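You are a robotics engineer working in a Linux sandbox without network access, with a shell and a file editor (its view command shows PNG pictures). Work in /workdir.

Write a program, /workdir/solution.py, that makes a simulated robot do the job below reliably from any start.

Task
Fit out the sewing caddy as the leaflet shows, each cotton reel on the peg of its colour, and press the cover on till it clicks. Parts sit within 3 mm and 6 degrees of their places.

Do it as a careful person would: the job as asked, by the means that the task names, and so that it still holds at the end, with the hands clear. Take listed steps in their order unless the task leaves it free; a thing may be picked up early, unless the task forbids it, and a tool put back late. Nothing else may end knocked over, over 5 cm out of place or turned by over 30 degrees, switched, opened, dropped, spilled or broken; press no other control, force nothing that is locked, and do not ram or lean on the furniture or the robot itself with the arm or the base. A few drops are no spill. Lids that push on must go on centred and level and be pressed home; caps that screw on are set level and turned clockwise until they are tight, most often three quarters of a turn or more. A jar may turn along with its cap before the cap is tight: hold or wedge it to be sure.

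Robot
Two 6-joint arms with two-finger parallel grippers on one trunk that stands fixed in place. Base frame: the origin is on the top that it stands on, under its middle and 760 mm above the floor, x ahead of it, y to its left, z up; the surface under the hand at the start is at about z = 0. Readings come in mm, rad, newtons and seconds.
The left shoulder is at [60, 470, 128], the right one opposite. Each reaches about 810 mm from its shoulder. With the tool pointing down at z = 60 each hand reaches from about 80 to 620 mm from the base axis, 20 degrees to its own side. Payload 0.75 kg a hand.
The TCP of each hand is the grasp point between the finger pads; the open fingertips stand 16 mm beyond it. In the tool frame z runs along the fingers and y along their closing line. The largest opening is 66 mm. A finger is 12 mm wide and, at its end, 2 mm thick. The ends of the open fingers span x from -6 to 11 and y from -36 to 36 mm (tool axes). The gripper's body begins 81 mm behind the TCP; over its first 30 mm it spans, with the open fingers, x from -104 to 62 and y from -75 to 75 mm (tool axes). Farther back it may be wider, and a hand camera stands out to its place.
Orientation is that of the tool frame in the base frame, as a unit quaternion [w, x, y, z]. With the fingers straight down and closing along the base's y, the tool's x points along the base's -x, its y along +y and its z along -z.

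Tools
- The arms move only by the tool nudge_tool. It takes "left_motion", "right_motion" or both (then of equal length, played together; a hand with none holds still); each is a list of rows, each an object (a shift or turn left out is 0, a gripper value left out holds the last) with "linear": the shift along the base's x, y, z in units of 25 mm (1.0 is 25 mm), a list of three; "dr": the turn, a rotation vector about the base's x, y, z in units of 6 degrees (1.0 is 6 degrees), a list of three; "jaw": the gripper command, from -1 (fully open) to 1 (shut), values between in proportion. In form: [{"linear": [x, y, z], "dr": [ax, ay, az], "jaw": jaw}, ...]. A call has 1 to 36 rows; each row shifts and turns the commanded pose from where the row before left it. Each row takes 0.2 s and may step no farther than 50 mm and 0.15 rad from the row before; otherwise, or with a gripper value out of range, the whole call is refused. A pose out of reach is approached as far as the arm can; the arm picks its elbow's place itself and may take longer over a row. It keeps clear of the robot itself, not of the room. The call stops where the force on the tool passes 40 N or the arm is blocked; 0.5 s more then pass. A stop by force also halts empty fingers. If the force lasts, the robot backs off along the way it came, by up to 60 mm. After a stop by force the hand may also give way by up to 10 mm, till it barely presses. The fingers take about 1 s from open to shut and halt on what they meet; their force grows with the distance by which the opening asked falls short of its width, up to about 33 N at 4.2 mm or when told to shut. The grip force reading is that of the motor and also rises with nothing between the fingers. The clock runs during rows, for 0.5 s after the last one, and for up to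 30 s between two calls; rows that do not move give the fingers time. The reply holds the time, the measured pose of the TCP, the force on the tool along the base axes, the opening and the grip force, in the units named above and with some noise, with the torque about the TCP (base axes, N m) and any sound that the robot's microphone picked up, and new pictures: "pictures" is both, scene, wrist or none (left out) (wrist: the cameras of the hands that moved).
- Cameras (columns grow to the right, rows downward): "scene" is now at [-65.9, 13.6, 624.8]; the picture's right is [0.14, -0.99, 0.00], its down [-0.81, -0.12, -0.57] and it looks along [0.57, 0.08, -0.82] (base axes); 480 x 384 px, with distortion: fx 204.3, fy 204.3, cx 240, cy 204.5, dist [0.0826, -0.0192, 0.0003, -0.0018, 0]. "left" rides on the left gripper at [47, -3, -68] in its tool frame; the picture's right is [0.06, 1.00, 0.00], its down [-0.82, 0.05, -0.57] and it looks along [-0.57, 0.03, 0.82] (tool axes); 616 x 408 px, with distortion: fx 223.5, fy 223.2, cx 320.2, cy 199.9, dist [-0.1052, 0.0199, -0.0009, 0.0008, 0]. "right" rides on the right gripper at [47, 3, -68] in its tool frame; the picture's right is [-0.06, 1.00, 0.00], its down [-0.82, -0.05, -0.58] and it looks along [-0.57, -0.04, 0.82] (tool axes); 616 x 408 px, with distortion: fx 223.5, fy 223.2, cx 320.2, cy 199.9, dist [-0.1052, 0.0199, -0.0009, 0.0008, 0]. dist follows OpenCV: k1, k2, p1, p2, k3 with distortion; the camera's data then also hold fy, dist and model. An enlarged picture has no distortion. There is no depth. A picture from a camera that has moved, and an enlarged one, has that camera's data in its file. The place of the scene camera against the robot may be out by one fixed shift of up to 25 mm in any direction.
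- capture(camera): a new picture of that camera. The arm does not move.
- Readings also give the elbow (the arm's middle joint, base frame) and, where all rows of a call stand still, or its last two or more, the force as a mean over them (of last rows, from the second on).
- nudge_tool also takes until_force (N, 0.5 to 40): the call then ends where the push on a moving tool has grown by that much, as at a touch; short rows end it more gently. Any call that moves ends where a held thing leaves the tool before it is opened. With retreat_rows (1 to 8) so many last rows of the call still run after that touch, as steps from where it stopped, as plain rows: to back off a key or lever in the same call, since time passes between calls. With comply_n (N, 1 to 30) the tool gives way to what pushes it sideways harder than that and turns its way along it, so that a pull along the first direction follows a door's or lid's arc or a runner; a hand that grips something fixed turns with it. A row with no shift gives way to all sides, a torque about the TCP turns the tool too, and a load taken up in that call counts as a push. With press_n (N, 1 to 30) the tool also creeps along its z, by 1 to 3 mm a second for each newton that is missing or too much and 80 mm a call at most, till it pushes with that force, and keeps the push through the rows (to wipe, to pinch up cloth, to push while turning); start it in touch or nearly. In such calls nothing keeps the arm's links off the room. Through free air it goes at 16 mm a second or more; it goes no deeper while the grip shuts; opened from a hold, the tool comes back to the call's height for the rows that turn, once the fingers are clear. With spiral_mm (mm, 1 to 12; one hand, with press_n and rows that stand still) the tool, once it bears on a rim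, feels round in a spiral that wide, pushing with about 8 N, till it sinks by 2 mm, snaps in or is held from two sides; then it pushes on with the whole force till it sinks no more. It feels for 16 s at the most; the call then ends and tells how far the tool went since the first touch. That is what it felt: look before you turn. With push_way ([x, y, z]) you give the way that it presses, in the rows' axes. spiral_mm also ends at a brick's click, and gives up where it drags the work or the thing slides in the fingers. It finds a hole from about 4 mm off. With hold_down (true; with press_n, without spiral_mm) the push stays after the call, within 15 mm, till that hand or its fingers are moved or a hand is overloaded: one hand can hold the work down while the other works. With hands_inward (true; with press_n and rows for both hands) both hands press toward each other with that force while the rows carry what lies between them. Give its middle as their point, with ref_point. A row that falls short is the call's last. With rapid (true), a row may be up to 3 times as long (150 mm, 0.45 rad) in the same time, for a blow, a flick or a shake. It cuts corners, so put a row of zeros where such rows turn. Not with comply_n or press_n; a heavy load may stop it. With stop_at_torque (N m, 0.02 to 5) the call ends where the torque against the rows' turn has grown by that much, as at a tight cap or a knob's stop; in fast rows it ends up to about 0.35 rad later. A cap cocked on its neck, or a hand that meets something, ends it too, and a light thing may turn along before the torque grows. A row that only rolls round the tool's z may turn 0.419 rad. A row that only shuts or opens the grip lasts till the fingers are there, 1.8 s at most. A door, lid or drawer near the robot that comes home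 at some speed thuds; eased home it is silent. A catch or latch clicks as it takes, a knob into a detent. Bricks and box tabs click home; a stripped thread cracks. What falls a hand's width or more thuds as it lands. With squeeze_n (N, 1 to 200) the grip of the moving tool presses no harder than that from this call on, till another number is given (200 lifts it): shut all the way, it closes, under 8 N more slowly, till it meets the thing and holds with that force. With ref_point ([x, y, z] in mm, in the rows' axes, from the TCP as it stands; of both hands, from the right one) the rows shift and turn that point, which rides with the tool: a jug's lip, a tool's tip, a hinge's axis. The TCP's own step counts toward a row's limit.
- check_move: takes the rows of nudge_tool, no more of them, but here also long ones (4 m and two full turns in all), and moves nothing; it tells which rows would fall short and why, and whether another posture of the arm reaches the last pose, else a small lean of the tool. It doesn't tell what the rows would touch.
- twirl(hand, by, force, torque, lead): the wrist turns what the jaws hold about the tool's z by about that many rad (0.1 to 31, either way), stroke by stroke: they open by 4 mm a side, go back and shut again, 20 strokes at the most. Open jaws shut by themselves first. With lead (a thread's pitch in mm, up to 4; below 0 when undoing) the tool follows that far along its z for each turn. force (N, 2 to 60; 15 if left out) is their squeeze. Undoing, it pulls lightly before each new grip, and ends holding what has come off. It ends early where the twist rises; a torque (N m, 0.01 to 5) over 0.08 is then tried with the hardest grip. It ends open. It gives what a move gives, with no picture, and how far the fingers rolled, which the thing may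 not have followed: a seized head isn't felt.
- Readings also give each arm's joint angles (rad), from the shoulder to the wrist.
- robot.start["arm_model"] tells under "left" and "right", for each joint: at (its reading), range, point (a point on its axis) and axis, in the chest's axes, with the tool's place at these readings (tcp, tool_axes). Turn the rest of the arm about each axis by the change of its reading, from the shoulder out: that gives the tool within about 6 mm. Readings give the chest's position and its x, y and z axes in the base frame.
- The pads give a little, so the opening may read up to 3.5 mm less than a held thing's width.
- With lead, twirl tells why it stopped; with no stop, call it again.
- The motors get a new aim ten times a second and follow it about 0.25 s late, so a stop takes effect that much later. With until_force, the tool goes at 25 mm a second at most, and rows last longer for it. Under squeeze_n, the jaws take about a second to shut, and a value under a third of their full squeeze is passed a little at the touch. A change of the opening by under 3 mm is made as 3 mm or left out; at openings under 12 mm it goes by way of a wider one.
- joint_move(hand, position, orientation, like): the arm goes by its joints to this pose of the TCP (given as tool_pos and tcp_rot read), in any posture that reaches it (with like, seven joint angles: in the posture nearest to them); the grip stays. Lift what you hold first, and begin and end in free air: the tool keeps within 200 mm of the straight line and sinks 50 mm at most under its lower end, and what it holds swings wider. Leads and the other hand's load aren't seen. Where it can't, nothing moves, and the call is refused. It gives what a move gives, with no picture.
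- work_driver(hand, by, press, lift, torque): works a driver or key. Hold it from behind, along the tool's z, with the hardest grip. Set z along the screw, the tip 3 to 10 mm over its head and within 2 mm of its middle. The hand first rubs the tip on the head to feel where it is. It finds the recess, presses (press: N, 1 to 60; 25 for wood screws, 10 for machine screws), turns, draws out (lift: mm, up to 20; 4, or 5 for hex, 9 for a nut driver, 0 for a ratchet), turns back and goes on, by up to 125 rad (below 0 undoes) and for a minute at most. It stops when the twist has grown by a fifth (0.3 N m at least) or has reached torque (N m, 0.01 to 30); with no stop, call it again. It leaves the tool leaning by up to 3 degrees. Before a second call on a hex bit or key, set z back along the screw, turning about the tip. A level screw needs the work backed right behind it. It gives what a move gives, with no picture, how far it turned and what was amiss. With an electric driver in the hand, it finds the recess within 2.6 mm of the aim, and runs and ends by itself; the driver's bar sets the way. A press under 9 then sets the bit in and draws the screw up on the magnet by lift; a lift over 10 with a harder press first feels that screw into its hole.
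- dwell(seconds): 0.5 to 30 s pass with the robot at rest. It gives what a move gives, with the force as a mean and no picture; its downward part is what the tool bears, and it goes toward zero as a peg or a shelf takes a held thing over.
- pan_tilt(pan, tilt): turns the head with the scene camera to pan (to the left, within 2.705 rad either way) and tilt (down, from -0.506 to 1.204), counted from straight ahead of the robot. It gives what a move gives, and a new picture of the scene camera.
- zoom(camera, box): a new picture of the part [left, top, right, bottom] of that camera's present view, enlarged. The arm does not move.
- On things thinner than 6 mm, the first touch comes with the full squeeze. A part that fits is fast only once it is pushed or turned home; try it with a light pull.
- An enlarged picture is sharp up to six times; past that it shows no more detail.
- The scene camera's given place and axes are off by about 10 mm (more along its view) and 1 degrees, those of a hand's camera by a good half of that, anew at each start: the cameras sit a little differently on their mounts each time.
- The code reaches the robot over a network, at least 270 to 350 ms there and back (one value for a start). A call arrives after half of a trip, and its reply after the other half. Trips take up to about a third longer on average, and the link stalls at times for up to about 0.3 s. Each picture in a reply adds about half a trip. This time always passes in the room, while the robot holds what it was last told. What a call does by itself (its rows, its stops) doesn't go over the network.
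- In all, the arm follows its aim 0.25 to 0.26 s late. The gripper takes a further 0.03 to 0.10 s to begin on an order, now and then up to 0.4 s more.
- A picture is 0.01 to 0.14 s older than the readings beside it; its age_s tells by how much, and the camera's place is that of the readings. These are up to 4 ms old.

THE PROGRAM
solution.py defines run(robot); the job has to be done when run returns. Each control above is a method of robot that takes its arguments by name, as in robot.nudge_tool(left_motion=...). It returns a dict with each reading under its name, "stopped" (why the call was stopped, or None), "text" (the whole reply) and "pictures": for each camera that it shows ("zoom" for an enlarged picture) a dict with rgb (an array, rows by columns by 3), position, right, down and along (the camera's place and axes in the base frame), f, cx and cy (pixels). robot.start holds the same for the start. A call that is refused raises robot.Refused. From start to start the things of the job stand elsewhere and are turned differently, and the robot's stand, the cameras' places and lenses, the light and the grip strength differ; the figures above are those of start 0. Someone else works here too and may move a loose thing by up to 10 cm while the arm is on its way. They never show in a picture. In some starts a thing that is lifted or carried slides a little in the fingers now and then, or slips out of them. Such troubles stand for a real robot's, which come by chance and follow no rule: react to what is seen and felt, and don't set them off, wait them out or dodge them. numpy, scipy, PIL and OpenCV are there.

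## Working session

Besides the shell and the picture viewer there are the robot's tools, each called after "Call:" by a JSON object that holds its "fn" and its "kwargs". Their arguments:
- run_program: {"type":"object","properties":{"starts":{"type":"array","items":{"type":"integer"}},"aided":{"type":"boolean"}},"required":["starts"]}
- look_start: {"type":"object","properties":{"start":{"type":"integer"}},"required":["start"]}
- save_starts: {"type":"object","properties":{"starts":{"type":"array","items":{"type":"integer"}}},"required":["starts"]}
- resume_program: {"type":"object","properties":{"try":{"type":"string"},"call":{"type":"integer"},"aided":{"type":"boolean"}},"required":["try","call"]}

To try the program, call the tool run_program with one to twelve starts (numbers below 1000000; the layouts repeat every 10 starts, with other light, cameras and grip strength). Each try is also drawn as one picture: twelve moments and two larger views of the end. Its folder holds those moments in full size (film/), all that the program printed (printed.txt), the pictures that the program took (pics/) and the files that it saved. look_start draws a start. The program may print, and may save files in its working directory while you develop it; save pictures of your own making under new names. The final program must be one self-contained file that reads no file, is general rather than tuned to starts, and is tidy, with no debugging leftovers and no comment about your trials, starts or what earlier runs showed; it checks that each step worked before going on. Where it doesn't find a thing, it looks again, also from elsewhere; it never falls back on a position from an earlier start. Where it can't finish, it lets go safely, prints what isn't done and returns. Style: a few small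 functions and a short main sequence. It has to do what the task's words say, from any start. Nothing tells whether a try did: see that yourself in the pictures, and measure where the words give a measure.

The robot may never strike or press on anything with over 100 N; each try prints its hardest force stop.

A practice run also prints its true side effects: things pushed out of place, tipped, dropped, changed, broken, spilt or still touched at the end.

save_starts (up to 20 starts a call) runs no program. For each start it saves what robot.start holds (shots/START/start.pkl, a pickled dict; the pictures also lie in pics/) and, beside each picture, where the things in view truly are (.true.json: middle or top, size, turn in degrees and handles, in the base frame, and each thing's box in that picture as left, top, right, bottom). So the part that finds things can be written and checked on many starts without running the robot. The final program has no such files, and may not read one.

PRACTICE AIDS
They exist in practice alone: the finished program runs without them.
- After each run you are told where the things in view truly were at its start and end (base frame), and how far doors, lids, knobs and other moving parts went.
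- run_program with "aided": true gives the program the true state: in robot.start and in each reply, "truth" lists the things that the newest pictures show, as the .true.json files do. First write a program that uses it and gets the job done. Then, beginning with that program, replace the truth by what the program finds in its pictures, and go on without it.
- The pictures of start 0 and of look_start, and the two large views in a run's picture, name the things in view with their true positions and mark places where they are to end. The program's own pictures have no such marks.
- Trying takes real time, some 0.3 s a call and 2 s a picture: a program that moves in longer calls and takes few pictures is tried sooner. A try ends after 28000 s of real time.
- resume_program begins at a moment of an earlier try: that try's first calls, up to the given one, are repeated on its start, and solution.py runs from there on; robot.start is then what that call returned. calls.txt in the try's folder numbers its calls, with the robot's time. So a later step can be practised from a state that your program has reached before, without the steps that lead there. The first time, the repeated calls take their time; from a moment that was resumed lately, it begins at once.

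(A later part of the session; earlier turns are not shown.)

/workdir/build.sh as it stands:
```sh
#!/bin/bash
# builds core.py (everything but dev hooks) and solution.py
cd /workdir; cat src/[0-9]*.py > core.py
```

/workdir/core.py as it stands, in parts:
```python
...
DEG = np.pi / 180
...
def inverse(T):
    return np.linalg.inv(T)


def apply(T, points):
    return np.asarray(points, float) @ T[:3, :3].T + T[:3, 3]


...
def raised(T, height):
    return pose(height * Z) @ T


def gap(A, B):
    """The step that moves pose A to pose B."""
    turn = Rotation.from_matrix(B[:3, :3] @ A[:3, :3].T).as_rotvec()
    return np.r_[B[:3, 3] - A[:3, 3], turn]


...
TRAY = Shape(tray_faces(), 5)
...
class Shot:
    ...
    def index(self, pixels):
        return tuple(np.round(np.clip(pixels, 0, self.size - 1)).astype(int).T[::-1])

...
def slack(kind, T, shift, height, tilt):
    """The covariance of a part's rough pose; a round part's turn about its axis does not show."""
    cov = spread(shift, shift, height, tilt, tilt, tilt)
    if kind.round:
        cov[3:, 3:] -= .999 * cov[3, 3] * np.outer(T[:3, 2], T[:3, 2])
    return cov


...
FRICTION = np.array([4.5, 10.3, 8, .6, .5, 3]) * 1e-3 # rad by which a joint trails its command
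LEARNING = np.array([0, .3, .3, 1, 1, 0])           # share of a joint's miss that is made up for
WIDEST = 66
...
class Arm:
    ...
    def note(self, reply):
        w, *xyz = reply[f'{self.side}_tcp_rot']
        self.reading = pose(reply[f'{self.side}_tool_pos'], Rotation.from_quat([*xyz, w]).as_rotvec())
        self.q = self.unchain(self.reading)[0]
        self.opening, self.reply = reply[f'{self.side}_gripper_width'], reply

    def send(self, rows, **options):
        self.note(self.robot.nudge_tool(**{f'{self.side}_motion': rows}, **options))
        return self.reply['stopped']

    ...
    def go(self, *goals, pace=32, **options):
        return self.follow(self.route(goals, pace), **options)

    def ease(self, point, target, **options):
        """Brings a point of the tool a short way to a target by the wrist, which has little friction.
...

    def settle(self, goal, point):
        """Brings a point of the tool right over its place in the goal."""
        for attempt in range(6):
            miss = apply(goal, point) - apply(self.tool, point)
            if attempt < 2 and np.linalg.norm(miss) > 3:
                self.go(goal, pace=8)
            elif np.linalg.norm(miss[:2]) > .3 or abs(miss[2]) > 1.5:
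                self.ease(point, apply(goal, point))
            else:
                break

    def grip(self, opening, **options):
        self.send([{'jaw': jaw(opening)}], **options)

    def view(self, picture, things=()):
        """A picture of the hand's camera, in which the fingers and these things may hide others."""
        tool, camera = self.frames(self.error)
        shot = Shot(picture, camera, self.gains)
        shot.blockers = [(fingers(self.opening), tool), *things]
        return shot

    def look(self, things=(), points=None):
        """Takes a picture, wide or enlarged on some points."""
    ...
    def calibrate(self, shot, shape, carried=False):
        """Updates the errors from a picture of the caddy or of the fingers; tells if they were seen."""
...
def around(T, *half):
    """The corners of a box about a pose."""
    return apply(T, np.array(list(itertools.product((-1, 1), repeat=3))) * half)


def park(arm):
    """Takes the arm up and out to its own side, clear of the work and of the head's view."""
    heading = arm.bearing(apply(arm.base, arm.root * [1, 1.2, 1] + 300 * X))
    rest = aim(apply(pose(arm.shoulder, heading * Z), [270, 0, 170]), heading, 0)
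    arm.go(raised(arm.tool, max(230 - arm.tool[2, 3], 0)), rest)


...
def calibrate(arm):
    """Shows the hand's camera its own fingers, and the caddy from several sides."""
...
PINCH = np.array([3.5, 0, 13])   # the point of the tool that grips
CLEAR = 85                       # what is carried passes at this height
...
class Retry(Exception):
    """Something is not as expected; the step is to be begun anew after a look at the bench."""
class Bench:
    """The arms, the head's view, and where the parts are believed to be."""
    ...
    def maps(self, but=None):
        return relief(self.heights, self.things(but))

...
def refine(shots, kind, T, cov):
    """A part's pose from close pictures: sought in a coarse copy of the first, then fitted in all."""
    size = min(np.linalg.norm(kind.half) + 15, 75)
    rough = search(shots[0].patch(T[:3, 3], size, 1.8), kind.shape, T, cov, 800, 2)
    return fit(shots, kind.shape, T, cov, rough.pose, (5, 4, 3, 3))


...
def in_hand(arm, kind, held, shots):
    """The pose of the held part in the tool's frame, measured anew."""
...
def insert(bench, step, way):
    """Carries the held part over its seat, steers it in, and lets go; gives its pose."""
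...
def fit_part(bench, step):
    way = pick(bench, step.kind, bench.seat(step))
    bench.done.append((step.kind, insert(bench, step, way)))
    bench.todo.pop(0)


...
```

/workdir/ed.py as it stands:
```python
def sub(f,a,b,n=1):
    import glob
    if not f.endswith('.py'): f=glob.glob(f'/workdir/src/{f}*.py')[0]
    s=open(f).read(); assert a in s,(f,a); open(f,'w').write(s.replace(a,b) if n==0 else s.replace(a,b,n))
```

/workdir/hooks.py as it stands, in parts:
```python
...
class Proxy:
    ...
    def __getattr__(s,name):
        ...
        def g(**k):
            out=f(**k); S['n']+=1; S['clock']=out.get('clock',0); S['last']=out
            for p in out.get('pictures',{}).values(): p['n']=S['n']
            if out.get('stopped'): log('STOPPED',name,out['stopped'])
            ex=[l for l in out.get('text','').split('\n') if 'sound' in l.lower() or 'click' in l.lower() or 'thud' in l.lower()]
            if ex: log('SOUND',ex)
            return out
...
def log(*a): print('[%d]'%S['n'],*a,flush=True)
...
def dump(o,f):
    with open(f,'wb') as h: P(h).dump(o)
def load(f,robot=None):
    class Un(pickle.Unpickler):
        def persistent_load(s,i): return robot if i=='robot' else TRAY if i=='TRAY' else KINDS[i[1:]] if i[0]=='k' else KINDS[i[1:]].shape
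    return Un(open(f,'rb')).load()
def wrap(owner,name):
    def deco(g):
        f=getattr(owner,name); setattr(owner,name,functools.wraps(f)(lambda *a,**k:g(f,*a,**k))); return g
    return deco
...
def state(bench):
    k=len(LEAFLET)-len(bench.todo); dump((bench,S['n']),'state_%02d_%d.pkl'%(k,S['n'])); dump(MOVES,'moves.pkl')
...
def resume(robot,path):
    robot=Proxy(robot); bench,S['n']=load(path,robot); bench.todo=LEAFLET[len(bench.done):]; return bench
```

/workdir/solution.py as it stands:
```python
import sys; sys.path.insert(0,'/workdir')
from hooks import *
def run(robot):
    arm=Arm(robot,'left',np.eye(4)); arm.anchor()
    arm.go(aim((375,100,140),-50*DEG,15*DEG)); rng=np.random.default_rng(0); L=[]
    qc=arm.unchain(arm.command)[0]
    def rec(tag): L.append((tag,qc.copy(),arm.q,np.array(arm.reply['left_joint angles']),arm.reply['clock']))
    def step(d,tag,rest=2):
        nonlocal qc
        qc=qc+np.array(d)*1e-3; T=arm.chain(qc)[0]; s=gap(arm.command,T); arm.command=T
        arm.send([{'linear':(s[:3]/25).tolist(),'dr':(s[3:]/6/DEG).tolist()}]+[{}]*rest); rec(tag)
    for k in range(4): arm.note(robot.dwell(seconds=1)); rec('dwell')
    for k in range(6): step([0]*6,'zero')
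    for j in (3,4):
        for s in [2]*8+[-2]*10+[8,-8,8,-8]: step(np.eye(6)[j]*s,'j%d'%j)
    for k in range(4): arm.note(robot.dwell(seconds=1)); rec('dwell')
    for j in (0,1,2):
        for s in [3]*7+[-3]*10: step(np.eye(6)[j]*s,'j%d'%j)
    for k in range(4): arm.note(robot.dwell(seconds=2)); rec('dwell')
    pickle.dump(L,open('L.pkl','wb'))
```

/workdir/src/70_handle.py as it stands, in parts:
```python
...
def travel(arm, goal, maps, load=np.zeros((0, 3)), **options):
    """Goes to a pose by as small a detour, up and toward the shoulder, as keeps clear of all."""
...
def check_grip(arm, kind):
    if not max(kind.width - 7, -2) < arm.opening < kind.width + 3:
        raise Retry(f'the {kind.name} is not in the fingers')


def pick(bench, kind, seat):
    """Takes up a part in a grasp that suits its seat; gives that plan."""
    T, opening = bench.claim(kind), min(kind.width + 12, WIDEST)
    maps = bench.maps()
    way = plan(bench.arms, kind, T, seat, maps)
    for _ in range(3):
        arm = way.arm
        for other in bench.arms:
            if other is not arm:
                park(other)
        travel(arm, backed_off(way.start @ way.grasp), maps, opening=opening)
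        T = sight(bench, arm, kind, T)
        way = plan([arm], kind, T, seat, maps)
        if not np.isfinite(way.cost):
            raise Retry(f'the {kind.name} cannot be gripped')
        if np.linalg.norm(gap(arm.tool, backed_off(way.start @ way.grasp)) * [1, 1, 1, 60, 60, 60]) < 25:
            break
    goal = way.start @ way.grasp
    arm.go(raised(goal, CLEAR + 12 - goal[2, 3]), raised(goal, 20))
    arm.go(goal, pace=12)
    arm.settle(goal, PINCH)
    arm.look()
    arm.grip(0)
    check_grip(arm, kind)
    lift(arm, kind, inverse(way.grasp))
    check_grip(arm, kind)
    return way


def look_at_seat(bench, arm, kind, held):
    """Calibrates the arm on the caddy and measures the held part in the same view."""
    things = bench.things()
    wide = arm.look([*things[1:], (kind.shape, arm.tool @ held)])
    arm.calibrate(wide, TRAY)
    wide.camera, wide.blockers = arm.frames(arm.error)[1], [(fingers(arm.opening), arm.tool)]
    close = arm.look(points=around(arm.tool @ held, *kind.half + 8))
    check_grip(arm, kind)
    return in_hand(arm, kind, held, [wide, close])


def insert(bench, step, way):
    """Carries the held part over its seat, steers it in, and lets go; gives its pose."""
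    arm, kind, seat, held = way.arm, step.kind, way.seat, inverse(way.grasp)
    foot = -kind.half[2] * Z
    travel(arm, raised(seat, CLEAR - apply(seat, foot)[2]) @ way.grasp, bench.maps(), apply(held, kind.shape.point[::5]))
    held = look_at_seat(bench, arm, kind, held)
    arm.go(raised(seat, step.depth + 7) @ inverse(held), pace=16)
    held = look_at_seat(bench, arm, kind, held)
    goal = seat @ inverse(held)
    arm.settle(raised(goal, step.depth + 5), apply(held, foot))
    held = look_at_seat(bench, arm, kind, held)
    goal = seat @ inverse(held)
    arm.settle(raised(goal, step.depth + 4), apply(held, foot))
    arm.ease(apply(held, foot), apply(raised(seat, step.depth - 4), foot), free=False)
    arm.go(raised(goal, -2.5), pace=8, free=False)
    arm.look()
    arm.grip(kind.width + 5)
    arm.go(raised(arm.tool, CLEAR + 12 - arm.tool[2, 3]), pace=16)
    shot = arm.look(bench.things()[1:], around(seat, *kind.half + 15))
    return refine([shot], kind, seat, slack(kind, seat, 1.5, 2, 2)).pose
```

```bash
cd /workdir; cat > t24.py <<'E'
import pickle,sys,numpy as np
L=pickle.load(open(sys.argv[1]+'/L.pkl','rb')); J=[0,1,3,4,5,6]
f=lambda v:' '.join('%3.0f'%x for x in v)
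import itertools
for tag,g in itertools.groupby(L,key=lambda r:r[0]):
    g=list(g); print(tag)
    c=np.array([r[1]-L[0][1] for r in g])*1e3; q=np.array([r[3][J]-L[0][3][J] for r in g])*1e3; p=np.array([r[2]-L[0][2] for r in g])*1e3
    if tag[0]=='j': print(' cmd',f(c[:,int(tag[1])]))
    for j in range(6):
        if tag[0]=='j' or np.ptp(q[:,j])>1: print('  q%d'%j,f(q[:,j]))
    print('  pose-vs-joint rms',(p-q).std(axis=0).round(1))
E
python t24.py runs/016_start0
```

```text
dwell
  q2   0   0   1   1
  q3   0   0   0   2
  q4   0   0  -2  -2
  q5   0   0  -2  -2
  pose-vs-joint rms [0.1 0.1 0.5 0.8 0.9 0.9]
zero
  pose-vs-joint rms [0.1 0.1 0.2 0.  0.2 0.1]
j3
 cmd   2   4   6   8  10  12  14  16  14  12  10   8   6   4   2  -0  -2  -4   4  -4   4  -4
  q0   0   0   0   0   0   0   0   0   0   0   0   0   0   0   0   0   0   0   0   0   0  -1
  q1   0   0   0   0   0   0   0   0   0   0   0   0   0   0   0   0   0   0   0   0   0   0
  q2   1   1   1   1   1   1   1   1   3   3   3   3   3   3   3   3   3   3   3   3   3   3
  q3   2   2   2   7   7   7   7  13  14  14   9   9   4   4   4  -1  -1  -1  -1  -1  -1  -1
  q4  -2  -9  -9  -9  -9  -9  -9  -9 -12 -12 -10 -10 -10 -10 -10  -9  -9  -9  -9  -9  -9  -9
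  q5  -2  -2  -2  -2  -2  -2  -2  -2  -2  -2  -2  -2  -2  -2  -2  -2  -2  -2  -2  -2  -2  -2
  pose-vs-joint rms [0.3 0.6 0.9 0.9 1.1 0.7]
j4
 cmd   2   4   6   8  10  12  14  16  14  12  10   8   6   4   2   0  -2  -4   4  -4   4  -4
  q0  -1  -1  -1  -1  -1  -1  -1  -1  -1  -1  -1  -1  -1  -1  -1  -1  -1  -1  -1  -1  -1  -1
  q1   0   0   0   0   0   0   0   0   0   0   0   0   0   0   0   0   0   0   0   0   0   0
  q2   3   3   3   3   3   3   3   3   3   3   3   3   3   1   1   1   0   0   0   0   0   0
  q3  -5  -5  -5  -5  -3  -3  -3  -6  -6  -6  -6  -6  -6  -6  -5  -3  -3  -3  -3  -3  -3  -3
  q4  -9  -9  -9  -9  -2  -2  -2   5   5   5   4   4   5   5  -9  -7  -7  -7  -9  -9  -9  -9
  q5  -2  -2  -2  -2  -2  -2  -2  -2  -2  -2  -2  -2  -2  -2  -2  -2  -2  -2  -2  -2  -2  -2
  pose-vs-joint rms [0.4 0.7 1.  1.  1.1 1.1]
dwell
  q4  -9  -7  -7  -7
  pose-vs-joint rms [0.2 0.4 0.7 0.5 1.7 0.3]
j0
 cmd   3   6   9  12  15  18  21  18  15  12   9   6   3   0  -3  -6  -9
  q0  -1  -1  -1   7   7  13  13  13  13  13  11   7   4   0  -1  -5  -7
  q1   0   0   0   0   0   1   1   1   1   1   1   1   1   1   1   1   1
  q2   0   0   1   1   1   1   0   0   0   0   1   1   0   0   0   1   1
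  q3  -3  -3  -3  -5  -5  -5  -3  -3  -3  -3  -3  -3  -1  -1  -1  -6  -6
  q4 -16 -16 -16 -12 -12 -12  -9  -9 -14 -14 -12 -10  -9 -14 -14 -12 -12
  q5  -5  -5  -5  -5  -5  -4  -4  -7  -7  -7  -9  -9 -11 -11 -11 -11 -11
  pose-vs-joint rms [0.9 0.7 1.2 1.2 1.6 1.1]
j1
 cmd   3   6   9  12  15  18  21  18  15  12   9   6   3   0  -3  -6  -9
  q0  -7  -7  -8  -8  -8  -8  -8  -8  -8  -8  -8  -8 -10 -10 -10 -10 -10
  q1   1   1   1   1   8   8  10  10  10  10  10  10  10  10   8   7   3
  q2   1   1   1   7   7   7   7   7   7   7   5   5   5   5   7   7   7
  q3  -6  -6  -6  -6  -5  -5  -3  -3  -3  -3  -3  -3   0   0  -1  -1  -1
  q4  -7 -12 -17 -21 -14 -16 -21 -19 -14 -10 -10  -9 -10 -19 -19 -16 -12
  q5 -11  -9  -9  -9  -9  -9  -9  -9  -9  -9  -9  -9  -9 -11 -11 -11 -11
  pose-vs-joint rms [0.7 0.6 0.8 1.2 1.2 1.4]
j2
 cmd   3   6   9  12  15  18  21  18  15  12   9   6   3   0  -3  -6  -9
  q0 -10 -10 -10 -10 -10 -10 -10 -10 -10 -10 -10 -10 -10 -10 -10 -10 -10
  q1   0   0   0  -2  -2  -2  -2  -2  -4  -4  -4  -4  -4  -4  -4  -4  -4
  q2   8  10  14  17  17  22  22  22  22  21  19  15  12  10   5  -2  -4
  q3  -3  -3  -3  -3  -3  -6  -6  -6  -6  -3  -5  -5  -5  -6  -3  -3   0
  q4 -17 -17 -19 -19 -19 -16 -17 -16 -10 -10 -14 -12  -9 -14 -10  -7  -9
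  q5 -11 -11 -11 -11 -11 -11 -11 -11 -11 -11 -11 -11 -11 -11 -11 -11 -11
  pose-vs-joint rms [0.5 0.6 1.1 1.2 1.1 0.8]
dwell
  q0 -10 -12 -12 -12
  q2  -6  -6  -7  -7
  pose-vs-joint rms [0.8 0.7 1.1 0.6 1.  0.2]
```

```bash
cd /workdir; python - <<'E'
s=open('solution.py').read()
s=s.replace("""        arm.send([{'linear':(s[:3]/25).tolist(),'dr':(s[3:]/6/DEG).tolist()}]+[{}]*rest); rec(tag)""","""        x,y,z,w=Rotation.from_matrix(T[:3,:3]).as_quat().tolist()
        arm.note(robot.joint_move(hand='left',position=T[:3,3].tolist(),orientation=[w,x,y,z],like=np.insert(qc,2,0).tolist())); rec(tag)""")
s=s.replace("    pickle.dump(L","    print(arm.reply['text'], L[-1][1]*1e3,L[-1][3]*1e3, np.diff([l[4] for l in L])[8:30])\n    pickle.dump(L")
open('solution.py','w').write(s)
E
```

```text
(no output)
```

Call:
{"fn": "run_program", "kwargs": {"starts": [0]}}

```text
start 0: the program ran to its end; ended at 145 s after 115 calls; force stops 0; side effects: none; picture: runs/017_start0/film.png
truly, at the start (base frame, mm): reel rack middle [458.0, 15.0, 35.0], turned -90.0 degrees; red cotton reel middle [442.0, 192.0, 29.0], turned -90.0 degrees; orange cotton reel middle [507.0, 223.0, 29.0], turned 43.0 degrees; yellow cotton reel middle [375.0, 192.0, 29.0], turned -90.0 degrees; green cotton reel middle [481.0, 375.0, 12.0], turned -177.0 degrees; blue cotton reel middle [103.0, 253.0, 20.0], turned 7.0 degrees; purple cotton reel middle [442.0, 252.0, 29.0], turned -90.0 degrees; long divider middle [510.0, 15.0, 27.0], turned -90.0 degrees; short divider middle [540.0, 90.0, 27.0], turned -90.0 degrees; short divider middle [540.0, -60.0, 27.0], turned -90.0 degrees; needle wheel middle [391.0, 382.0, 9.0], turned -170.0 degrees; tape measure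 middle [245.0, 192.0, 18.0], turned -90.0 degrees; pin cushion middle [366.0, 247.0, 25.0], turned 162.0 degrees; brass thimble middle [245.0, 252.0, 20.0], turned -90.0 degrees; white bobbin middle [235.0, 412.0, 6.0], turned -21.0 degrees; white bobbin middle [306.0, 228.0, 15.0], turned 15.0 degrees
truly, at the end (base frame, mm): reel rack middle [458.0, 15.0, 35.0], turned -90.0 degrees; red cotton reel middle [442.0, 192.0, 29.0], turned -90.0 degrees; orange cotton reel middle [507.0, 223.0, 29.0], turned 43.0 degrees; yellow cotton reel middle [375.0, 192.0, 29.0], turned -90.0 degrees; green cotton reel middle [481.0, 375.0, 12.0], turned -177.0 degrees; blue cotton reel middle [103.0, 253.0, 20.0], turned 7.0 degrees; purple cotton reel middle [442.0, 252.0, 29.0], turned -90.0 degrees; long divider middle [510.0, 15.0, 27.0], turned -90.0 degrees; short divider middle [540.0, 90.0, 27.0], turned -90.0 degrees; short divider middle [540.0, -60.0, 27.0], turned -90.0 degrees; needle wheel middle [391.0, 382.0, 9.0], turned -170.0 degrees; tape measure middle [245.0, 192.0, 18.0], turned -90.0 degrees; pin cushion middle [366.0, 247.0, 25.0], turned 162.0 degrees; brass thimble middle [245.0, 252.0, 20.0], turned -90.0 degrees; white bobbin middle [235.0, 412.0, 6.0], turned -21.0 degrees; white bobbin middle [306.0, 228.0, 15.0], turned 15.0 degrees
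clock: 144.5
left_tool_pos: [380.5, 100.9, 145.1]
left_tcp_rot: [0.129, 0.417, 0.898, -0.056]
left_force: [1.5, -2.9, -0.5]
left_mean force: [1.54, -2.27, -0.79]
left_wrist_torque: [0.06, 0.01, 0.01]
left_gripper_width: 65.9
left_grasp_force: 0.0
left_joint angles: [0.857, 0.279, 0.0, 1.503, -0.003, 1.079, -0.012]
left_elbow: [152.0, 363.9, 400.0]
right_tool_pos: [394.4, -470.9, 201.9]
right_tcp_rot: [-0.011, 0.005, 1.0, 0.002]
right_force: [0.0, 0.2, 0.7]
right_mean force: [0.02, 0.14, -0.04]
right_wrist_torque: [0.01, 0.0, -0.02]
right_gripper_width: 65.9
right_grasp_force: 0.0
right_joint angles: [-0.005, -0.063, 0.0, 1.733, 0.003, 1.496, 0.002]
right_elbow: [99.9, -470.0, 431.4]
chest position: [-0.1, -0.0, 128.0]
chest axes: [[1.0, 0.0, 0.0], [0.0, 1.0, 0.0], [0.0, 0.0, 1.0]]
head pan, tilt: [0.143, 0.96] [ 855.5  258.8 1487.6   -1.  1080.5  -12. ] [ 857.  279.    0. 1503.   -3. 1079.  -12.] [1.3 1.2 1.1 1.1 1.2 1.1 1.1 1.1 1.2 1.2 1.1 1.  1.1 1.1 1.2 1.  1.2 1.1 1.  1.2 1.1 1.2]
```

```bash
cd /workdir; python t24.py runs/017_start0
```

```text
dwell
  q1   0   0   0  -1
  q2   0   1   1   3
  pose-vs-joint rms [0.1 0.3 0.5 0.  0.5 0.2]
zero
  q0   0   0  -2  -2  -2  -2
  pose-vs-joint rms [1.  0.2 0.5 0.  0.3 0.1]
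j3
 cmd   2   4   6   8  10  12  14  16  14  12  10   8   6   4   2  -0  -2  -4   4  -4   4  -4
  q0  -2  -2  -2  -2  -2  -2  -2  -2  -2  -2  -2  -2  -2  -2  -2  -3  -3  -3  -3  -3  -3  -3
  q1  -1  -1  -1  -1  -1  -1  -1  -1  -1  -1  -1  -1  -1  -1  -1  -1  -1  -1  -1  -1  -1  -1
  q2   3   3   3   3   3   3   3   3   3   3   3   3   3   3   3   3   3   3   3   3   3   3
  q3   0   0   6   6   6   6  13  13  13  13  13   9   9   9   6   6  -6  -5   0  -3   2  -1
  q4  -2  -2  -2  -2  -2  -3  -3  -3  -3  -3  -3  -2  -2  -2   0   2   0  -3  -5  -5  -5  -3
  q5   0   0   0   0   0   0   0   0   0   0  -2  -2  -2  -2  -2  -2  -2  -2  -2  -2  -2  -2
  pose-vs-joint rms [0.6 0.5 0.8 1.1 0.8 1.2]
j4
 cmd   2   4   6   8  10  12  14  16  14  12  10   8   6   4   2   0  -2  -4   4  -4   4  -4
  q0  -3  -3  -3  -3  -3  -3  -3  -3  -3  -3  -3  -3  -3  -3  -3  -3  -3  -3  -3  -3  -3  -3
  q1  -1  -1  -1  -1  -1  -1  -1  -1  -1  -1  -1  -1  -1  -1  -1  -1  -1  -1  -1  -1  -1  -1
  q2   3   3   3   3   3   3   3   3   3   5   5   3   3   3   3   3   3   3   3   3   3   5
  q3  -1  -1  -1  -1  -5  -5  -3  -3  -3  -3  -3  -3  -3  -3  -3  -3  -3  -3  -3  -3  -3  -3
  q4  -3  -3  -3   2   2   9   9   9   9   9   9   9   5   4   0   0   0  -5   0  -3  -5  -5
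  q5  -2  -2  -2  -2  -2  -2  -2  -2  -2  -2  -2  -2  -2  -2  -2  -2  -2  -2  -2  -2  -2  -2
  pose-vs-joint rms [0.6 0.4 0.9 1.2 0.9 1.5]
dwell
  q2   3   3   3   1
  pose-vs-joint rms [0.1 0.2 0.5 0.4 0.6 0.2]
j0
 cmd   3   6   9  12  15  18  21  18  15  12   9   6   3   0  -3  -6  -9
  q0  -3  -3  -2   5   7   7  11  11  11  11  11   7   4  -2  -3  -5  -7
  q1  -1  -1  -1  -1  -1  -1  -1  -1  -1  -1  -1  -1  -1  -1  -1  -1  -1
  q2   1   1   3   3   3   3   3   3   3   3   3   3   3   3   3   3   3
  q3  -3  -3  -3  -6  -8  -1  -1  -1  -1  -6  -8  -8  -3  -1   0  -5  -5
  q4  -9  -9  -9  -7  -7  -7  -7  -7  -7  -7  -7  -5  -5  -5  -7  -5  -3
  q5  -3  -3  -3  -3  -3  -3  -3  -3  -9  -3  -3  -3  -3  -5  -7  -9  -9
  pose-vs-joint rms [0.7 0.6 1.1 1.6 1.7 1.7]
j1
 cmd   3   6   9  12  15  18  21  18  15  12   9   6   3   0  -3  -6  -9
  q0  -7  -9  -9  -9  -9 -10 -10 -10 -10 -10 -10 -10 -10 -10 -10 -10 -10
  q1  -1  -1   0   0   4   6   9   9   9   9  11  11   9   9   9   9   7
  q2   3   3   3   3   3   3   3   3   3   3   3   3   3   3   3   3   3
  q3  -5  -5  -5  -5  -3  -3  -5  -6  -6  -6  -6  -5  -1  -3  -3  -3  -5
  q4  -5  -5  -7 -12  -9 -10 -12 -10  -5   0  -2  -3  -3 -10  -9  -7  -3
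  q5  -9  -9  -9  -9  -9  -9  -5  -5  -5  -5  -5  -5  -5  -5  -5  -5  -5
  pose-vs-joint rms [0.5 1.  1.3 0.9 1.4 1.4]
j2
 cmd   3   6   9  12  15  18  21  18  15  12   9   6   3   0  -3  -6  -9
  q0 -10 -10 -10 -10 -10 -10 -10 -10 -12 -12 -12 -12 -12 -12 -12 -12 -12
  q1   4   4   2   2   2   2   0   0   0   0   0   0  -1  -1  -1  -1  -1
  q2   3   5   7  12  15  19  22  22  21  19  17  15  15  10   5   3   1
  q3  -5  -5  -5  -5  -5  -5  -5  -5  -5  -6  -6  -6  -5  -5  -5  -6  -6
  q4  -9  -9  -9  -9 -10  -9  -9  -9  -3  -2  -2 -10 -10  -5  -2  -2 -10
  q5  -5  -5  -5  -5  -5  -5  -5  -5  -5  -5  -5  -5  -5  -5  -5  -5  -5
  pose-vs-joint rms [0.9 0.9 1.1 0.8 1.1 0.9]
dwell
  q1  -3  -3  -5  -5
  q2   1   1   0   0
  pose-vs-joint rms [0.2 0.9 1.1 0.4 1.3 0.1]
```

```bash
cd /workdir
python - <<'E'
from ed import sub
sub('40','''        for attempt in range(6):
            miss = apply(goal, point) - apply(self.tool, point)
            if attempt < 2 and np.linalg.norm(miss) > 3:
                self.go(goal, pace=8)
            elif np.linalg.norm(miss[:2]) > .3 or abs(miss[2]) > 1.5:
''','''        for attempt in range(8):
            miss = apply(goal, point) - apply(self.tool, point)
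            if attempt < 2 and np.linalg.norm(miss) > 3.5:
                self.go(goal, pace=8)
            elif np.linalg.norm(miss[:2]) > within or abs(miss[2]) > 1.5:
''')
sub('40','def settle(self, goal, point):','def settle(self, goal, point, within):')
sub('40','LEARNING = np.array([0, .3, .3, 1, 1, 0])  ','LEARNING = np.array([0, .3, .3, .5, .5, 0])')
sub('50','''    arm.go(raised(arm.tool, max(230 - arm.tool[2, 3], 0)), rest)''','''    if np.linalg.norm(gap(arm.tool, rest)) > 25:
        arm.go(raised(arm.tool, max(230 - arm.tool[2, 3], 0)), rest)''')
s=open('src/70_handle.py').read()
s=s[:s.index('def look_at_seat')]+'''def look_at_seat(bench, arm, kind, held):
    """Calibrates the arm on the caddy and measures the held part in the same view."""
    check_grip(arm, kind)
    things = bench.things()
    wide = arm.look([*things[1:], (kind.shape, arm.tool @ held)])
    arm.calibrate(wide, TRAY)
    close = arm.look(things, around(arm.tool @ held, *kind.half + 8))
    wide.camera, wide.blockers = close.camera, close.blockers
    return in_hand(arm, kind, held, [wide, close])


def misfit(kind, T, seat):
    """By how many mm and degrees a part is off its seat."""
    step = gap(seat, T)
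    turn = np.arccos(min(T[:3, 2] @ seat[:3, 2], 1)) if kind.round else np.linalg.norm(step[3:])
    return np.array([np.linalg.norm(step[:3]), turn / DEG])


def insert(bench, step, way):
    """Carries the held part over its seat and steers it in."""
    arm, kind, seat, held = way.arm, step.kind, way.seat, inverse(way.grasp)
    foot = -kind.half[2] * Z

    def tool(height):
        return raised(seat, height) @ inverse(held)

    travel(arm, tool(CLEAR - apply(seat, foot)[2]), bench.maps(), apply(held, kind.shape.point[::5]))
    held = look_at_seat(bench, arm, kind, held)
    for _ in range(6):
        arm.go(tool(step.depth + 6), pace=16)
        held = look_at_seat(bench, arm, kind, held)
        arm.settle(tool(step.depth + 3), apply(held, foot), .6)
        entry = max(step.depth - 9, -2)
        arm.ease(apply(held, foot), apply(raised(seat, entry), foot), free=False)
        if (arm.tool @ held)[2, 3] - seat[2, 3] < step.depth - 2.5:
            arm.go(tool(-4), pace=8, free=False)
            held = look_at_seat(bench, arm, kind, held)
            if (misfit(kind, arm.tool @ held, seat) < (2.5, 4)).all():
                return
        arm.go(raised(arm.tool, step.depth + 6 + seat[2, 3] - (arm.tool @ held)[2, 3]), pace=8, free=False)
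    raise Retry(f'the {kind.name} does not go in')


def let_go(bench, arm, kind, seat):
    """Opens the fingers, takes them away, and gives the pose in which the part stays."""
    arm.grip(kind.width + 5)
    arm.go(raised(arm.tool, CLEAR + 12 - arm.tool[2, 3]), pace=16)
    shot = arm.look(bench.things(), around(seat, *kind.half + 15))
    return refine([shot], kind, seat, slack(kind, seat, 1.5, 2, 2)).pose


'''
s=s.replace("arm.settle(goal, PINCH)","arm.settle(goal, PINCH, 1.2)")
open('src/70_handle.py','w').write(s)
sub('90','''    bench.done.append((step.kind, insert(bench, step, way)))
''','''    insert(bench, step, way)
    bench.done.append((step.kind, let_go(bench, way.arm, step.kind, way.seat)))
''')
sub('hooks.py',"S['clock']=out.get('clock',0)","S['clock']=out.get('clock',S['clock'])")
open('hooks.py','a').write('''
@wrap(Arm,'settle')
def _(f,s,goal,point,*a):
    n=S['n']; f(s,goal,point,*a); log('  settled in',S['n']-n,apply(s.tool,point)-apply(goal,point))
@wrap(Arm,'ease')
def _(f,s,point,target,**k):
    r=f(s,point,target,**k)
    if k: log('  entered',apply(s.tool,point)-target,'F',np.array(s.reply[s.side+'_force']))
    return r
''')
E
cat > solution.py <<'E'
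import sys; sys.path.insert(0,'/workdir')
from hooks import *
def run(robot):
    bench=Bench(Proxy(robot))
    try:
        for k in range(19): core.fit_part(bench,bench.todo[0])
    except Retry as e: log('RETRY',e)
    state(bench); print('.\n'*40)
E
./build.sh
```

```text
(no output)
```

Call:
{"fn": "run_program", "kwargs": {"starts": [0,1]}}

```text
start 0: the program ran to its end; ended at 394 s after 239 calls; force stops 0; side effects: caddy green is still touched; picture: runs/018_start0/film.png
truly, at the start (base frame, mm): reel rack middle [458.0, 15.0, 35.0], turned -90.0 degrees; red cotton reel middle [442.0, 192.0, 29.0], turned -90.0 degrees; orange cotton reel middle [507.0, 223.0, 29.0], turned 43.0 degrees; yellow cotton reel middle [375.0, 192.0, 29.0], turned -90.0 degrees; green cotton reel middle [481.0, 375.0, 12.0], turned -177.0 degrees; blue cotton reel middle [103.0, 253.0, 20.0], turned 7.0 degrees; purple cotton reel middle [442.0, 252.0, 29.0], turned -90.0 degrees; long divider middle [510.0, 15.0, 27.0], turned -90.0 degrees; short divider middle [540.0, 90.0, 27.0], turned -90.0 degrees; short divider middle [540.0, -60.0, 27.0], turned -90.0 degrees; needle wheel middle [391.0, 382.0, 9.0], turned -170.0 degrees; tape measure middle [245.0, 192.0, 18.0], turned -90.0 degrees; pin cushion middle [366.0, 247.0, 25.0], turned 162.0 degrees; brass thimble middle [245.0, 252.0, 20.0], turned -90.0 degrees; white bobbin middle [235.0, 412.0, 6.0], turned -21.0 degrees; white bobbin middle [306.0, 228.0, 15.0], turned 15.0 degrees
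truly, at the end (base frame, mm): reel rack middle [373.0, 14.0, 31.0], turned -90.0 degrees; red cotton reel middle [378.0, 114.0, 41.0], turned -104.0 degrees; orange cotton reel middle [378.0, 74.0, 41.0], turned 14.0 degrees; yellow cotton reel middle [378.0, 34.0, 41.0], turned -119.0 degrees; green cotton reel middle [378.0, -7.0, 75.0], turned 68.0 degrees; blue cotton reel middle [103.0, 253.0, 20.0], turned 7.0 degrees; purple cotton reel middle [442.0, 252.0, 29.0], turned -90.0 degrees; long divider middle [510.0, 15.0, 27.0], turned -90.0 degrees; short divider middle [540.0, -60.0, 27.0], turned -90.0 degrees; needle wheel middle [391.0, 382.0, 9.0], turned -170.0 degrees; tape measure middle [245.0, 192.0, 18.0], turned -90.0 degrees; pin cushion middle [366.0, 247.0, 25.0], turned 162.0 degrees; brass thimble middle [245.0, 252.0, 20.0], turned -90.0 degrees; white bobbin middle [235.0, 412.0, 6.0], turned -21.0 degrees; white bobbin middle [306.0, 228.0, 15.0], turned 15.0 degrees; white bobbin middle [310.0, 192.0, 15.0], turned -90.0 degrees
green reel t=264
[162]   plan l1.2 93/-50>-90/40 at [170.1 361.6  12.3] tilt 90
[165]   refine green reel [ 0.  -0.5 -0.7 -1.  -0.1 -0.1] share 0.71 n 164 at [166.2 361.   10.1] axis [-3.  57.2]
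[165]   plan l1.5 93/-46>-90/45 at [166.2 361.   10.1] tilt 91
[167]   settled in 0 [-1.1  0.2 -0.5]
[169]   grip 0.0 -> 23.8 F33 moved [0.4 0.  0.5]
[173]   refine green reel [-0.2  0.8  0.2 -0.2  0.4  0.6] share 0.56 n 255 at [ 67.3 -19.9 109.8] axis [-0.3  0.7]
[176]   refine green reel [ 0.   0.1  0.   0.  -0.1  0.4] share 0.57 n 251 at [ 64.2 -19.3  76.4] axis [-0.7  0.1]
[184]   settled in 8 [ 0.3  0.1 -0.3]
[185]   entered [-0.9 -0.2 -2.8] F [-1.8  1.6  0.5]
[188]   refine green reel [ 0.  -1.3 -0.2  0.3  0.   0. ] share 0.57 n 161 at [ 65.3 -22.7  41.2] axis [-0.2  0.1]
[192]   refine green reel [ 0.   1.3  0.2  0.3 -0.   0.4] share 0.54 n 233 at [ 64.3 -19.2  70.6] axis [ 0.1 -0.6]
[193]   settled in 1 [-0.1 -0.3 -1. ]
[194]   entered [-0.5  0.2  1.9] F [-0.9  0.8 -0.4]
[197]   refine green reel [-0.  -1.3 -0.2 -0.2 -0.   0. ] share 0.56 n 156 at [ 64.8 -22.5  41.5] axis [-0.9  0.4]
[201]   refine green reel [ 0.   1.3  0.2  0.2 -0.   0.3] share 0.54 n 226 at [ 63.8 -17.2  70.8] axis [-0.2 -0.9]
[205]   settled in 4 [0.3 0.4 0.4]
[206]   entered [ 0.4 -1.3  0.8] F [ 0.   1.  -0.3]
[209]   refine green reel [-0.  -1.4 -0.2 -0.1  0.1  0. ] share 0.58 n 160 at [ 65.2 -22.8  41.3] axis [-0.3  0.6]
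[213]   refine green reel [ 0.   1.5  0.2  0.2 -0.1  0.4] share 0.55 n 254 at [ 65.7 -18.6  72.5] axis [-0.5 -0.2]
[215]   settled in 2 [ 0.3 -0.5 -0. ]
[216]   entered [-0.1 -0.3  1.4] F [-0.4  0.5 -0.6]
[219]   refine green reel [-0.  -1.6 -0.2 -0.3 -0.   0. ] share 0.56 n 158 at [ 65.2 -22.8  41.1] axis [-0.5  0.5]
[223]   refine green reel [ 0.   1.6  0.2  0.4 -0.   0.2] share 0.54 n 246 at [ 65.8 -18.1  72.8] axis [-0.7 -0.4]
[226]   settled in 3 [-0.1  0.3  1.2]
[227]   entered [-0.4 -0.4  2. ] F [-2.5  2.   0.4]
[230]   refine green reel [ 0.  -1.3 -0.2 -0.2  0.  -0. ] share 0.56 n 157 at [ 65.  -22.   41.2] axis [-0.6  0.6]
[234]   refine green reel [-0.   1.3  0.2  0.3 -0.   0.2] share 0.52 n 236 at [ 64.4 -18.9  71.6] axis [-0.1 -0.4]
[234]   settled in 0 [-0.4  0.3 -0. ]
[235]   entered [-1.   0.3  1.7] F [-3.   2.5 -1.8]
[238]   refine green reel [-0.  -1.  -0.1  0.   0.   0. ] share 0.53 n 146 at [ 65.3 -22.1  41.3] axis [-0.6  0.4]
[239] RETRY the green reel does not go in
.
.
.
.
.
.
.
.
.
.
.
.
.
.
.
.
.
.
.
.
.
.
.
.
.
.
.
.
.
.
.
.
.
.
.
.
.
.
.
.

start 1: the program ran to its end; ended at 766 s after 465 calls; force stops 0; side effects: none; picture: runs/018_start1/film.png
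truly, at the start (base frame, mm): reel rack middle [408.0, 15.0, 35.0], turned -90.0 degrees; red cotton reel middle [392.0, 192.0, 29.0], turned -90.0 degrees; orange cotton reel middle [482.0, 212.0, 29.0], turned 153.0 degrees; yellow cotton reel middle [325.0, 192.0, 29.0], turned -90.0 degrees; green cotton reel middle [401.0, 330.0, 29.0], turned -116.0 degrees; blue cotton reel middle [325.0, 410.0, 20.0], turned 87.0 degrees; purple cotton reel middle [388.0, 267.0, 29.0], turned 32.0 degrees; long divider middle [460.0, 15.0, 27.0], turned -90.0 degrees; short divider middle [490.0, 90.0, 27.0], turned -90.0 degrees; short divider middle [490.0, -60.0, 27.0], turned -90.0 degrees; needle wheel middle [216.0, 337.0, 18.0], turned -78.0 degrees; tape measure middle [195.0, 192.0, 18.0], turned -90.0 degrees; pin cushion middle [325.0, 252.0, 25.0], turned -90.0 degrees; brass thimble middle [197.0, 266.0, 20.0], turned 128.0 degrees; white bobbin middle [110.0, 221.0, 6.0], turned -19.0 degrees; white bobbin middle [238.0, 242.0, 15.0], turned 40.0 degrees
truly, at the end (base frame, mm): reel rack middle [322.0, 14.0, 31.0], turned -90.0 degrees; red cotton reel middle [326.0, 114.0, 41.0], turned -89.0 degrees; orange cotton reel middle [326.0, 74.0, 41.0], turned 109.0 degrees; yellow cotton reel middle [327.0, 34.0, 41.0], turned -118.0 degrees; green cotton reel middle [327.0, -6.0, 41.0], turned -174.0 degrees; blue cotton reel middle [327.0, -46.0, 41.0], turned 30.0 degrees; purple cotton reel middle [328.0, -86.0, 41.0], turned -11.0 degrees; long divider middle [292.0, 13.0, 31.0], turned -90.0 degrees; short divider middle [233.0, -28.0, 31.0], turned 0.0 degrees; short divider middle [232.0, 57.0, 31.0], turned 180.0 degrees; needle wheel middle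 [212.0, 98.0, 28.0], turned -94.0 degrees; tape measure middle [212.0, -71.0, 28.0], turned -166.0 degrees; pin cushion middle [212.0, 14.0, 35.0], turned -180.0 degrees; brass thimble middle [197.0, 266.0, 20.0], turned 128.0 degrees; white bobbin middle [110.0, 221.0, 6.0], turned -19.0 degrees; white bobbin middle [238.0, 242.0, 15.0], turned 40.0 degrees
refine tape measure [-0.2 -0.3 -0.7 -1.6  2.3 -0.2] share 0.57 n 115 at [-51.  -85.6  90.9] axis [2.4 1.6]
[412]   refine tape measure [-0.2 -0.2  0.4  1.3 -1.4  0.3] share 0.62 n 110 at [-51.7 -85.7  36.7] axis [-1.3 -1.4]
[415]   settled in 3 [ 0.5 -0.1 -0.5]
[416]   entered [ 0.4 -1.5  3.9] F [-0.3  1.9  0.3]
[419]   refine tape measure [-0.1 -0.1 -0.1  0.3 -0.4  0.1] share 0.54 n 107 at [-50.  -86.2  29.6] axis [-0.5  0.2]
[420]   grip 51.0 -> 51.1 F0 moved [-0.6 -0.1  0.1]
[422]   refine tape measure [-0.5 -0.6  1.5  0.4  0.1  0. ] share 0.81 n 64 at [-50.5 -85.6  29.5] axis [ 0.1 -0.4]
[422] == step 13 chalk pencil t=694
[422]   plan l0.0 -30/15>-60/15 at [203.4 239.5  36.3] tilt 0
[424]   refine chalk pencil [-1.   0.7  1.8  0.2 -0.2 -0. ] share 0.55 n 44 at [198.2 236.4  38.4] axis [-0.2 -0.2]
[424]   plan l0.0 -30/15>-60/15 at [198.2 236.4  38.4] tilt 0
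[426]   settled in 0 [-0.6 -0.1 -0.5]
[428]   grip 0.0 -> 13.7 F29 moved [-0.6  0.  -0.1]
[432]   refine chalk pencil [ 0.7 -0.9 -1.1  3.   1.5 -0.3] share 0.61 n 94 at [ -1.  -18.9 110.8] axis [ 1.5 -2.9]
[435]   refine chalk pencil [ 0.   0.   0.   0.  -0.  -0.4] share 0.64 n 98 at [  0.7 -16.8  62.5] axis [-0.2  0.1]
[437]   settled in 2 [-0.   0.3 -0.9]
[438]   entered [ 0.  -0.4  0.9] F [ 0.3  0.3 -1.6]
[441]   refine chalk pencil [-0.6  1.   0.2  4.7  2.8 -0.1] share 0.57 n 70 at [  0.6 -18.1  42.1] axis [ 2.4 -4. ]
[445]   refine chalk pencil [ 0.1 -0.1  0.1 -0.8 -0.5 -0.3] share 0.63 n 99 at [ -1.1 -17.5  60.2] axis [-0.5  0.6]
[447]   settled in 2 [-0.1 -0.1  1.1]
[448]   entered [ 1.7 -3.2 10.7] F [-1.7  4.3  5.5]
[452]   refine chalk pencil [-0.1  0.2  0.   1.5  0.9 -0.3] share 0.65 n 103 at [ -1.3 -18.2  62.5] axis [ 0.9 -1.3]
[456]   settled in 4 [0.6 0.  0. ]
[457]   entered [-0.4 -1.   1.7] F [-0.7  1.7  0.4]
[460]   refine chalk pencil [-0.6  0.9  0.1  3.7  2.5  0. ] share 0.46 n 61 at [ -0.8 -17.3  42.6] axis [ 2.4 -3. ]
[461]   grip 20.0 -> 19.9 F0 moved [-0.5  0.5 -0.4]
[463]   refine chalk pencil [ 0.8 -1.9  0.1 -0.2 -0.6 -0. ] share 0.56 n 35 at [  0.8 -18.9  42.6] axis [-0.6  0.2]
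[463] == step 14 needle case t=758
[463]   plan linf -94/47>30/-45 at [223.7 367.8   7.3] tilt 92
[465]   refine needle case [-0.1  0.3  0.2  0.5 -0.   0. ] share 0.66 n 59 at [223.3 367.5   7.3] axis [ 2.7 57.2]
[465]   plan linf -93/46>30/-45 at [223.3 367.5   7.3] tilt 91
[465] RETRY the needle case cannot be gripped
.
.
.
.
.
.
.
.
.
.
.
.
.
.
.
.
.
.
.
.
.
.
.
.
.
.
.
.
.
.
.
.
.
.
.
.
.
.
.
.
```

```bash
cd /workdir; ls runs/018_start1/pics | grep png | sed -n '1,8p;$p' | tr '\n' ' '; ls runs/018_start1/pics | wc -l; grep -n "zoom\|capture\|pan" runs/018_start1/calls.txt | sed -n '1,5p;$p'; grep -v "plan\|grip\|^\.$" runs/018_start1/printed.txt | sed -n '1,400p' | awk '/== step 7/{p=1} p' | cut -c1-130 | sed 's/refine //; s/share //' | head -72
```

```text
000_left.png 000_right.png 000_scene.png 007_scene.png 008_zoom.png 011_zoom.png 012_left.png 014_zoom.png 513_zoom.png 390
5:5 12.5 s pan_tilt
6:6 13.1 s zoom
8:8 19.2 s zoom
9:9 19.9 s capture
11:11 24.1 s zoom
465:465 765.8 s zoom
[233] == step 7 short divider t=376
[236]   short divider [-0.9 -1.6  1.3  0.1  0.4 -0.1] 0.87 n 82 at [228.1 -76.4  27.8] axis [ 0.2 -0.1]
[239]   settled in 1 [ 0.8 -0.1  0.4]
[245]   short divider [ 2.5 -0.  -1.8  0.  -4.9 -0.1] 0.84 n 131 at [-30.3  43.3  99.4] axis [-4.6  0.2]
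[248]   short divider [-0.4  0.1  0.7  0.2  4.4  0.1] 0.85 n 132 at [-32.4  43.2  59.7] axis [ 4.2 -0.2]
[253]   settled in 5 [-0.4  0.   1.1]
[254]   entered [ 0.3 -0.4  4.3] F [-1.3 -9.4  0. ]
[257]   short divider [-0.7 -0.   0.3 -0.6  0.4  0.2] 0.88 n 99 at [-30.4  43.2  30.2] axis [-0.   0.4]
[260]   short divider [-0.2  0.6  0.6  0.   0.   0. ] 0.71 n 41 at [-30.2  43.1  30.4] axis [ 0. -0.]
[260] == step 8 short divider t=426
[263]   short divider [ 6.2  0.5 -0.7 -0.1 -0.2  0.1] 0.86 n 80 at [228.3  74.4  26. ] axis [-0.2  0.1]
[265]   settled in 0 [-0.9  0.1  0.1]
[271]   short divider [ 0.1 -0.1 -1.4  0.1 -7.2  0. ] 0.87 n 87 at [-32.2 -41.9  98.8] axis [-7.1 -0.3]
[274]   short divider [-0.5 -0.   0.7 -0.   5.5  0.1] 0.83 n 88 at [-31.8 -41.6  59.3] axis [ 5.4 -0. ]
[280]   settled in 6 [ 0.  -0.1  0.2]
[281]   entered [ 0.5 -2.2  8.6] F [-0.6  2.5  4.9]
[285]   short divider [-0.5  0.   0.4  0.1  1.7  0.1] 0.79 n 78 at [-33.4 -42.9  54.9] axis [ 1.9 -0.1]
[287]   settled in 2 [-0.5  0.  -0.7]
[288]   entered [ 0.1 -0.6  2.5] F [-1.6  6.1 -1.7]
[291]   short divider [-0.2 -0.   0.2 -0.1 -0.1 -0.5] 0.85 n 70 at [-28.9 -43.5  30.5] axis [-0.4  0.3]
[294]   short divider [ 1.2 -0.6  1.2  0.2  1.3  0.3] 0.50 n 34 at [-28.8 -43.1  31. ] axis [ 1.3 -0.2]
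[294] == step 9 long divider t=488
[296]   long divider [-1.   0.9 -0.  -0.2 -0.  -0. ] 0.85 n 35 at [198.    1.1  26.6] axis [-0.2  0.2]
[299]   settled in 1 [-0.9 -0.7  1.4]
[305]   long divider [ 0.4 -0.2 -1.7 -0.3 -1.9  0.3] 0.79 n 83 at [ 30.2  -1.5 103.9] axis [-2.3  0.6]
[308]   long divider [ 0.  -0.1 -0.  -0.  -0.2  0.1] 0.81 n 86 at [28.6  0.3 58.8] axis [-0.2  0. ]
[316]   settled in 8 [ 0.3 -0.4  0.4]
[317]   entered [ 1.9 -3.6  8.2] F [-1.7  2.1  5.3]
[321]   long divider [-0.  -0.6  0.2 -2.2 -0.  -0. ] 0.80 n 83 at [28.6 -1.  55.8] axis [-0.1  2.2]
[325]   settled in 4 [-0.3  0.   0.7]
[326]   entered [ 0.7 -3.5  8.1] F [-2.7  3.4  4.9]
[330]   long divider [-0.  -0.2 -0.1 -0.2  0.   0.2] 0.84 n 88 at [30.7 -0.4 57.6] axis [0.  0.3]
[331]   settled in 1 [ 0.2 -0.5  1.1]
[332]   entered [ 1.2 -0.2  3.5] F [-2.   3.7 -0.8]
[335]   long divider [-0.7  0.3  0.8 -3.8  2.8  0.1] 0.73 n 82 at [31.1  0.7 40.8] axis [2.7 4.7]
[339]   long divider [ 0.7 -0.4 -0.3  0.  -2.5 -0.2] 0.74 n 78 at [30.5 -2.1 57.2] axis [-2.7  0.4]
[340]   settled in 1 [0.4 0.3 0. ]
[341]   entered [-0.1  0.5  0.9] F [-1.3  2.7 -0.6]
[344]   long divider [ 0.   0.1 -0.   0.2 -0.   0.5] 0.70 n 72 at [30.9 -0.  30.8] axis [-0.2  0.2]
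[347]   long divider [-0.3 -0.5  0.9 -0.3 -0.2 -0.1] 0.85 n 34 at [30.  -0.5 30.7] axis [-0.2  0.3]
[347] == step 10 needle wheel t=570
[349]   needle wheel [ 0.1 -0.  -0.3  0.1 -0.  -0. ] 0.81 n 131 at [-45.6 321.7  17.8] axis [0.4 0.2]
[351]   settled in 0 [ 0.6 -0.8 -1.1]
[357]   needle wheel [-1.   1.1  0.  -0.4 -0.9  0. ] 0.53 n 167 at [-53.2  86.2  91.4] axis [-0.8  0.4]
[360]   needle wheel [ 0.   0.  -0.   0.1 -0.1  0. ] 0.47 n 161 at [-51.8  86.7  36.6] axis [-0.  -0.5]
[363]   settled in 3 [ 0.1 -0.6  0.4]
[364]   entered [ 0.4 -1.3  3.2] F [-1.7  3.   2.1]
[367]   needle wheel [-0.   0.   0.  -0.2 -0.   0.4] 0.51 n 150 at [-49.6  83.6  27.7] axis [-0.4  0.4]
[370]   needle wheel [ 0.1 -1.   0.9 -0.8 -0.8  0. ] 0.49 n 71 at [-49.9  84.   27.9] axis [-0.8  0.8]
[370] == step 11 pin cushion t=608
[372]   pin cushion [ 0.5 -0.5 -0.7  0.3  0.4 -0. ] 0.52 n 55 at [ 63.4 237.   24.7] axis [ 0.4 -0.3]
[374]   settled in 0 [-1.1 -0.4 -0.9]
[380]   pin cushion [-0.1 -0.   0.9  0.4 -0.3 -0.1] 0.42 n 99 at [-51.8   1.4 100.3] axis [-0.2 -0.6]
[383]   pin cushion [ 0.2  0.   0.2  0.7 -0.5 -0.2] 0.42 n 99 at [-51.2  -0.1  45.9] axis [-0.5 -0.6]
[391]   settled in 8 [-0.5  1.2  0.1]
[392]   entered [ 0.2 -1.1  2.7] F [-1.7  5.3  1.1]
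[395]   pin cushion [-0.3 -0.1  0.   0.3 -1.2 -0.5] 0.42 n 99 at [-50.4  -1.4  35.4] axis [-1.4  0.3]
[398]   pin cushion [-0.5 -1.2  0.6  0.2 -0.7 -0. ] 0.53 n 60 at [-50.5  -1.2  35.4] axis [-0.7 -0.2]
[398] == step 12 tape measure t=654
[400]   tape measure [ 0.  -0.  -0.3 -0.1  0.1  0. ] 0.84 n 75 at [-67.3 177.3  19.7] axis [ 0.6 -1.5]
[403]   settled in 1 [-0.2 -0.  -0.1]
[409]   tape measure [-0.2 -0.3 -0.7 -1.6  2.3 -0.2] 0.57 n 115 at [-51.  -85.6  90.9] axis [2.4 1.6]
[412]   tape measure [-0.2 -0.2  0.4  1.3 -1.4  0.3] 0.62 n 110 at [-51.7 -85.7  36.7] axis [-1.3 -1.4]
[415]   settled in 3 [ 0.5 -0.1 -0.5]
[416]   entered [ 0.4 -1.5  3.9] F [-0.3  1.9  0.3]
[419]   tape measure [-0.1 -0.1 -0.1  0.3 -0.4  0.1] 0.54 n 107 at [-50.  -86.2  29.6] axis [-0.5  0.2]
[422]   tape measure [-0.5 -0.6  1.5  0.4  0.1  0. ] 0.81 n 64 at [-50.5 -85.6  29.5] axis [ 0.1 -0.4]
[422] == step 13 chalk pencil t=694
[424]   chalk pencil [-1.   0.7  1.8  0.2 -0.2 -0. ] 0.55 n 44 at [198.2 236.4  38.4] axis [-0.2 -0.2]
[426]   settled in 0 [-0.6 -0.1 -0.5]
[432]   chalk pencil [ 0.7 -0.9 -1.1  3.   1.5 -0.3] 0.61 n 94 at [ -1.  -18.9 110.8] axis [ 1.5 -2.9]
[435]   chalk pencil [ 0.   0.   0.   0.  -0.  -0.4] 0.64 n 98 at [  0.7 -16.8  62.5] axis [-0.2  0.1]
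```

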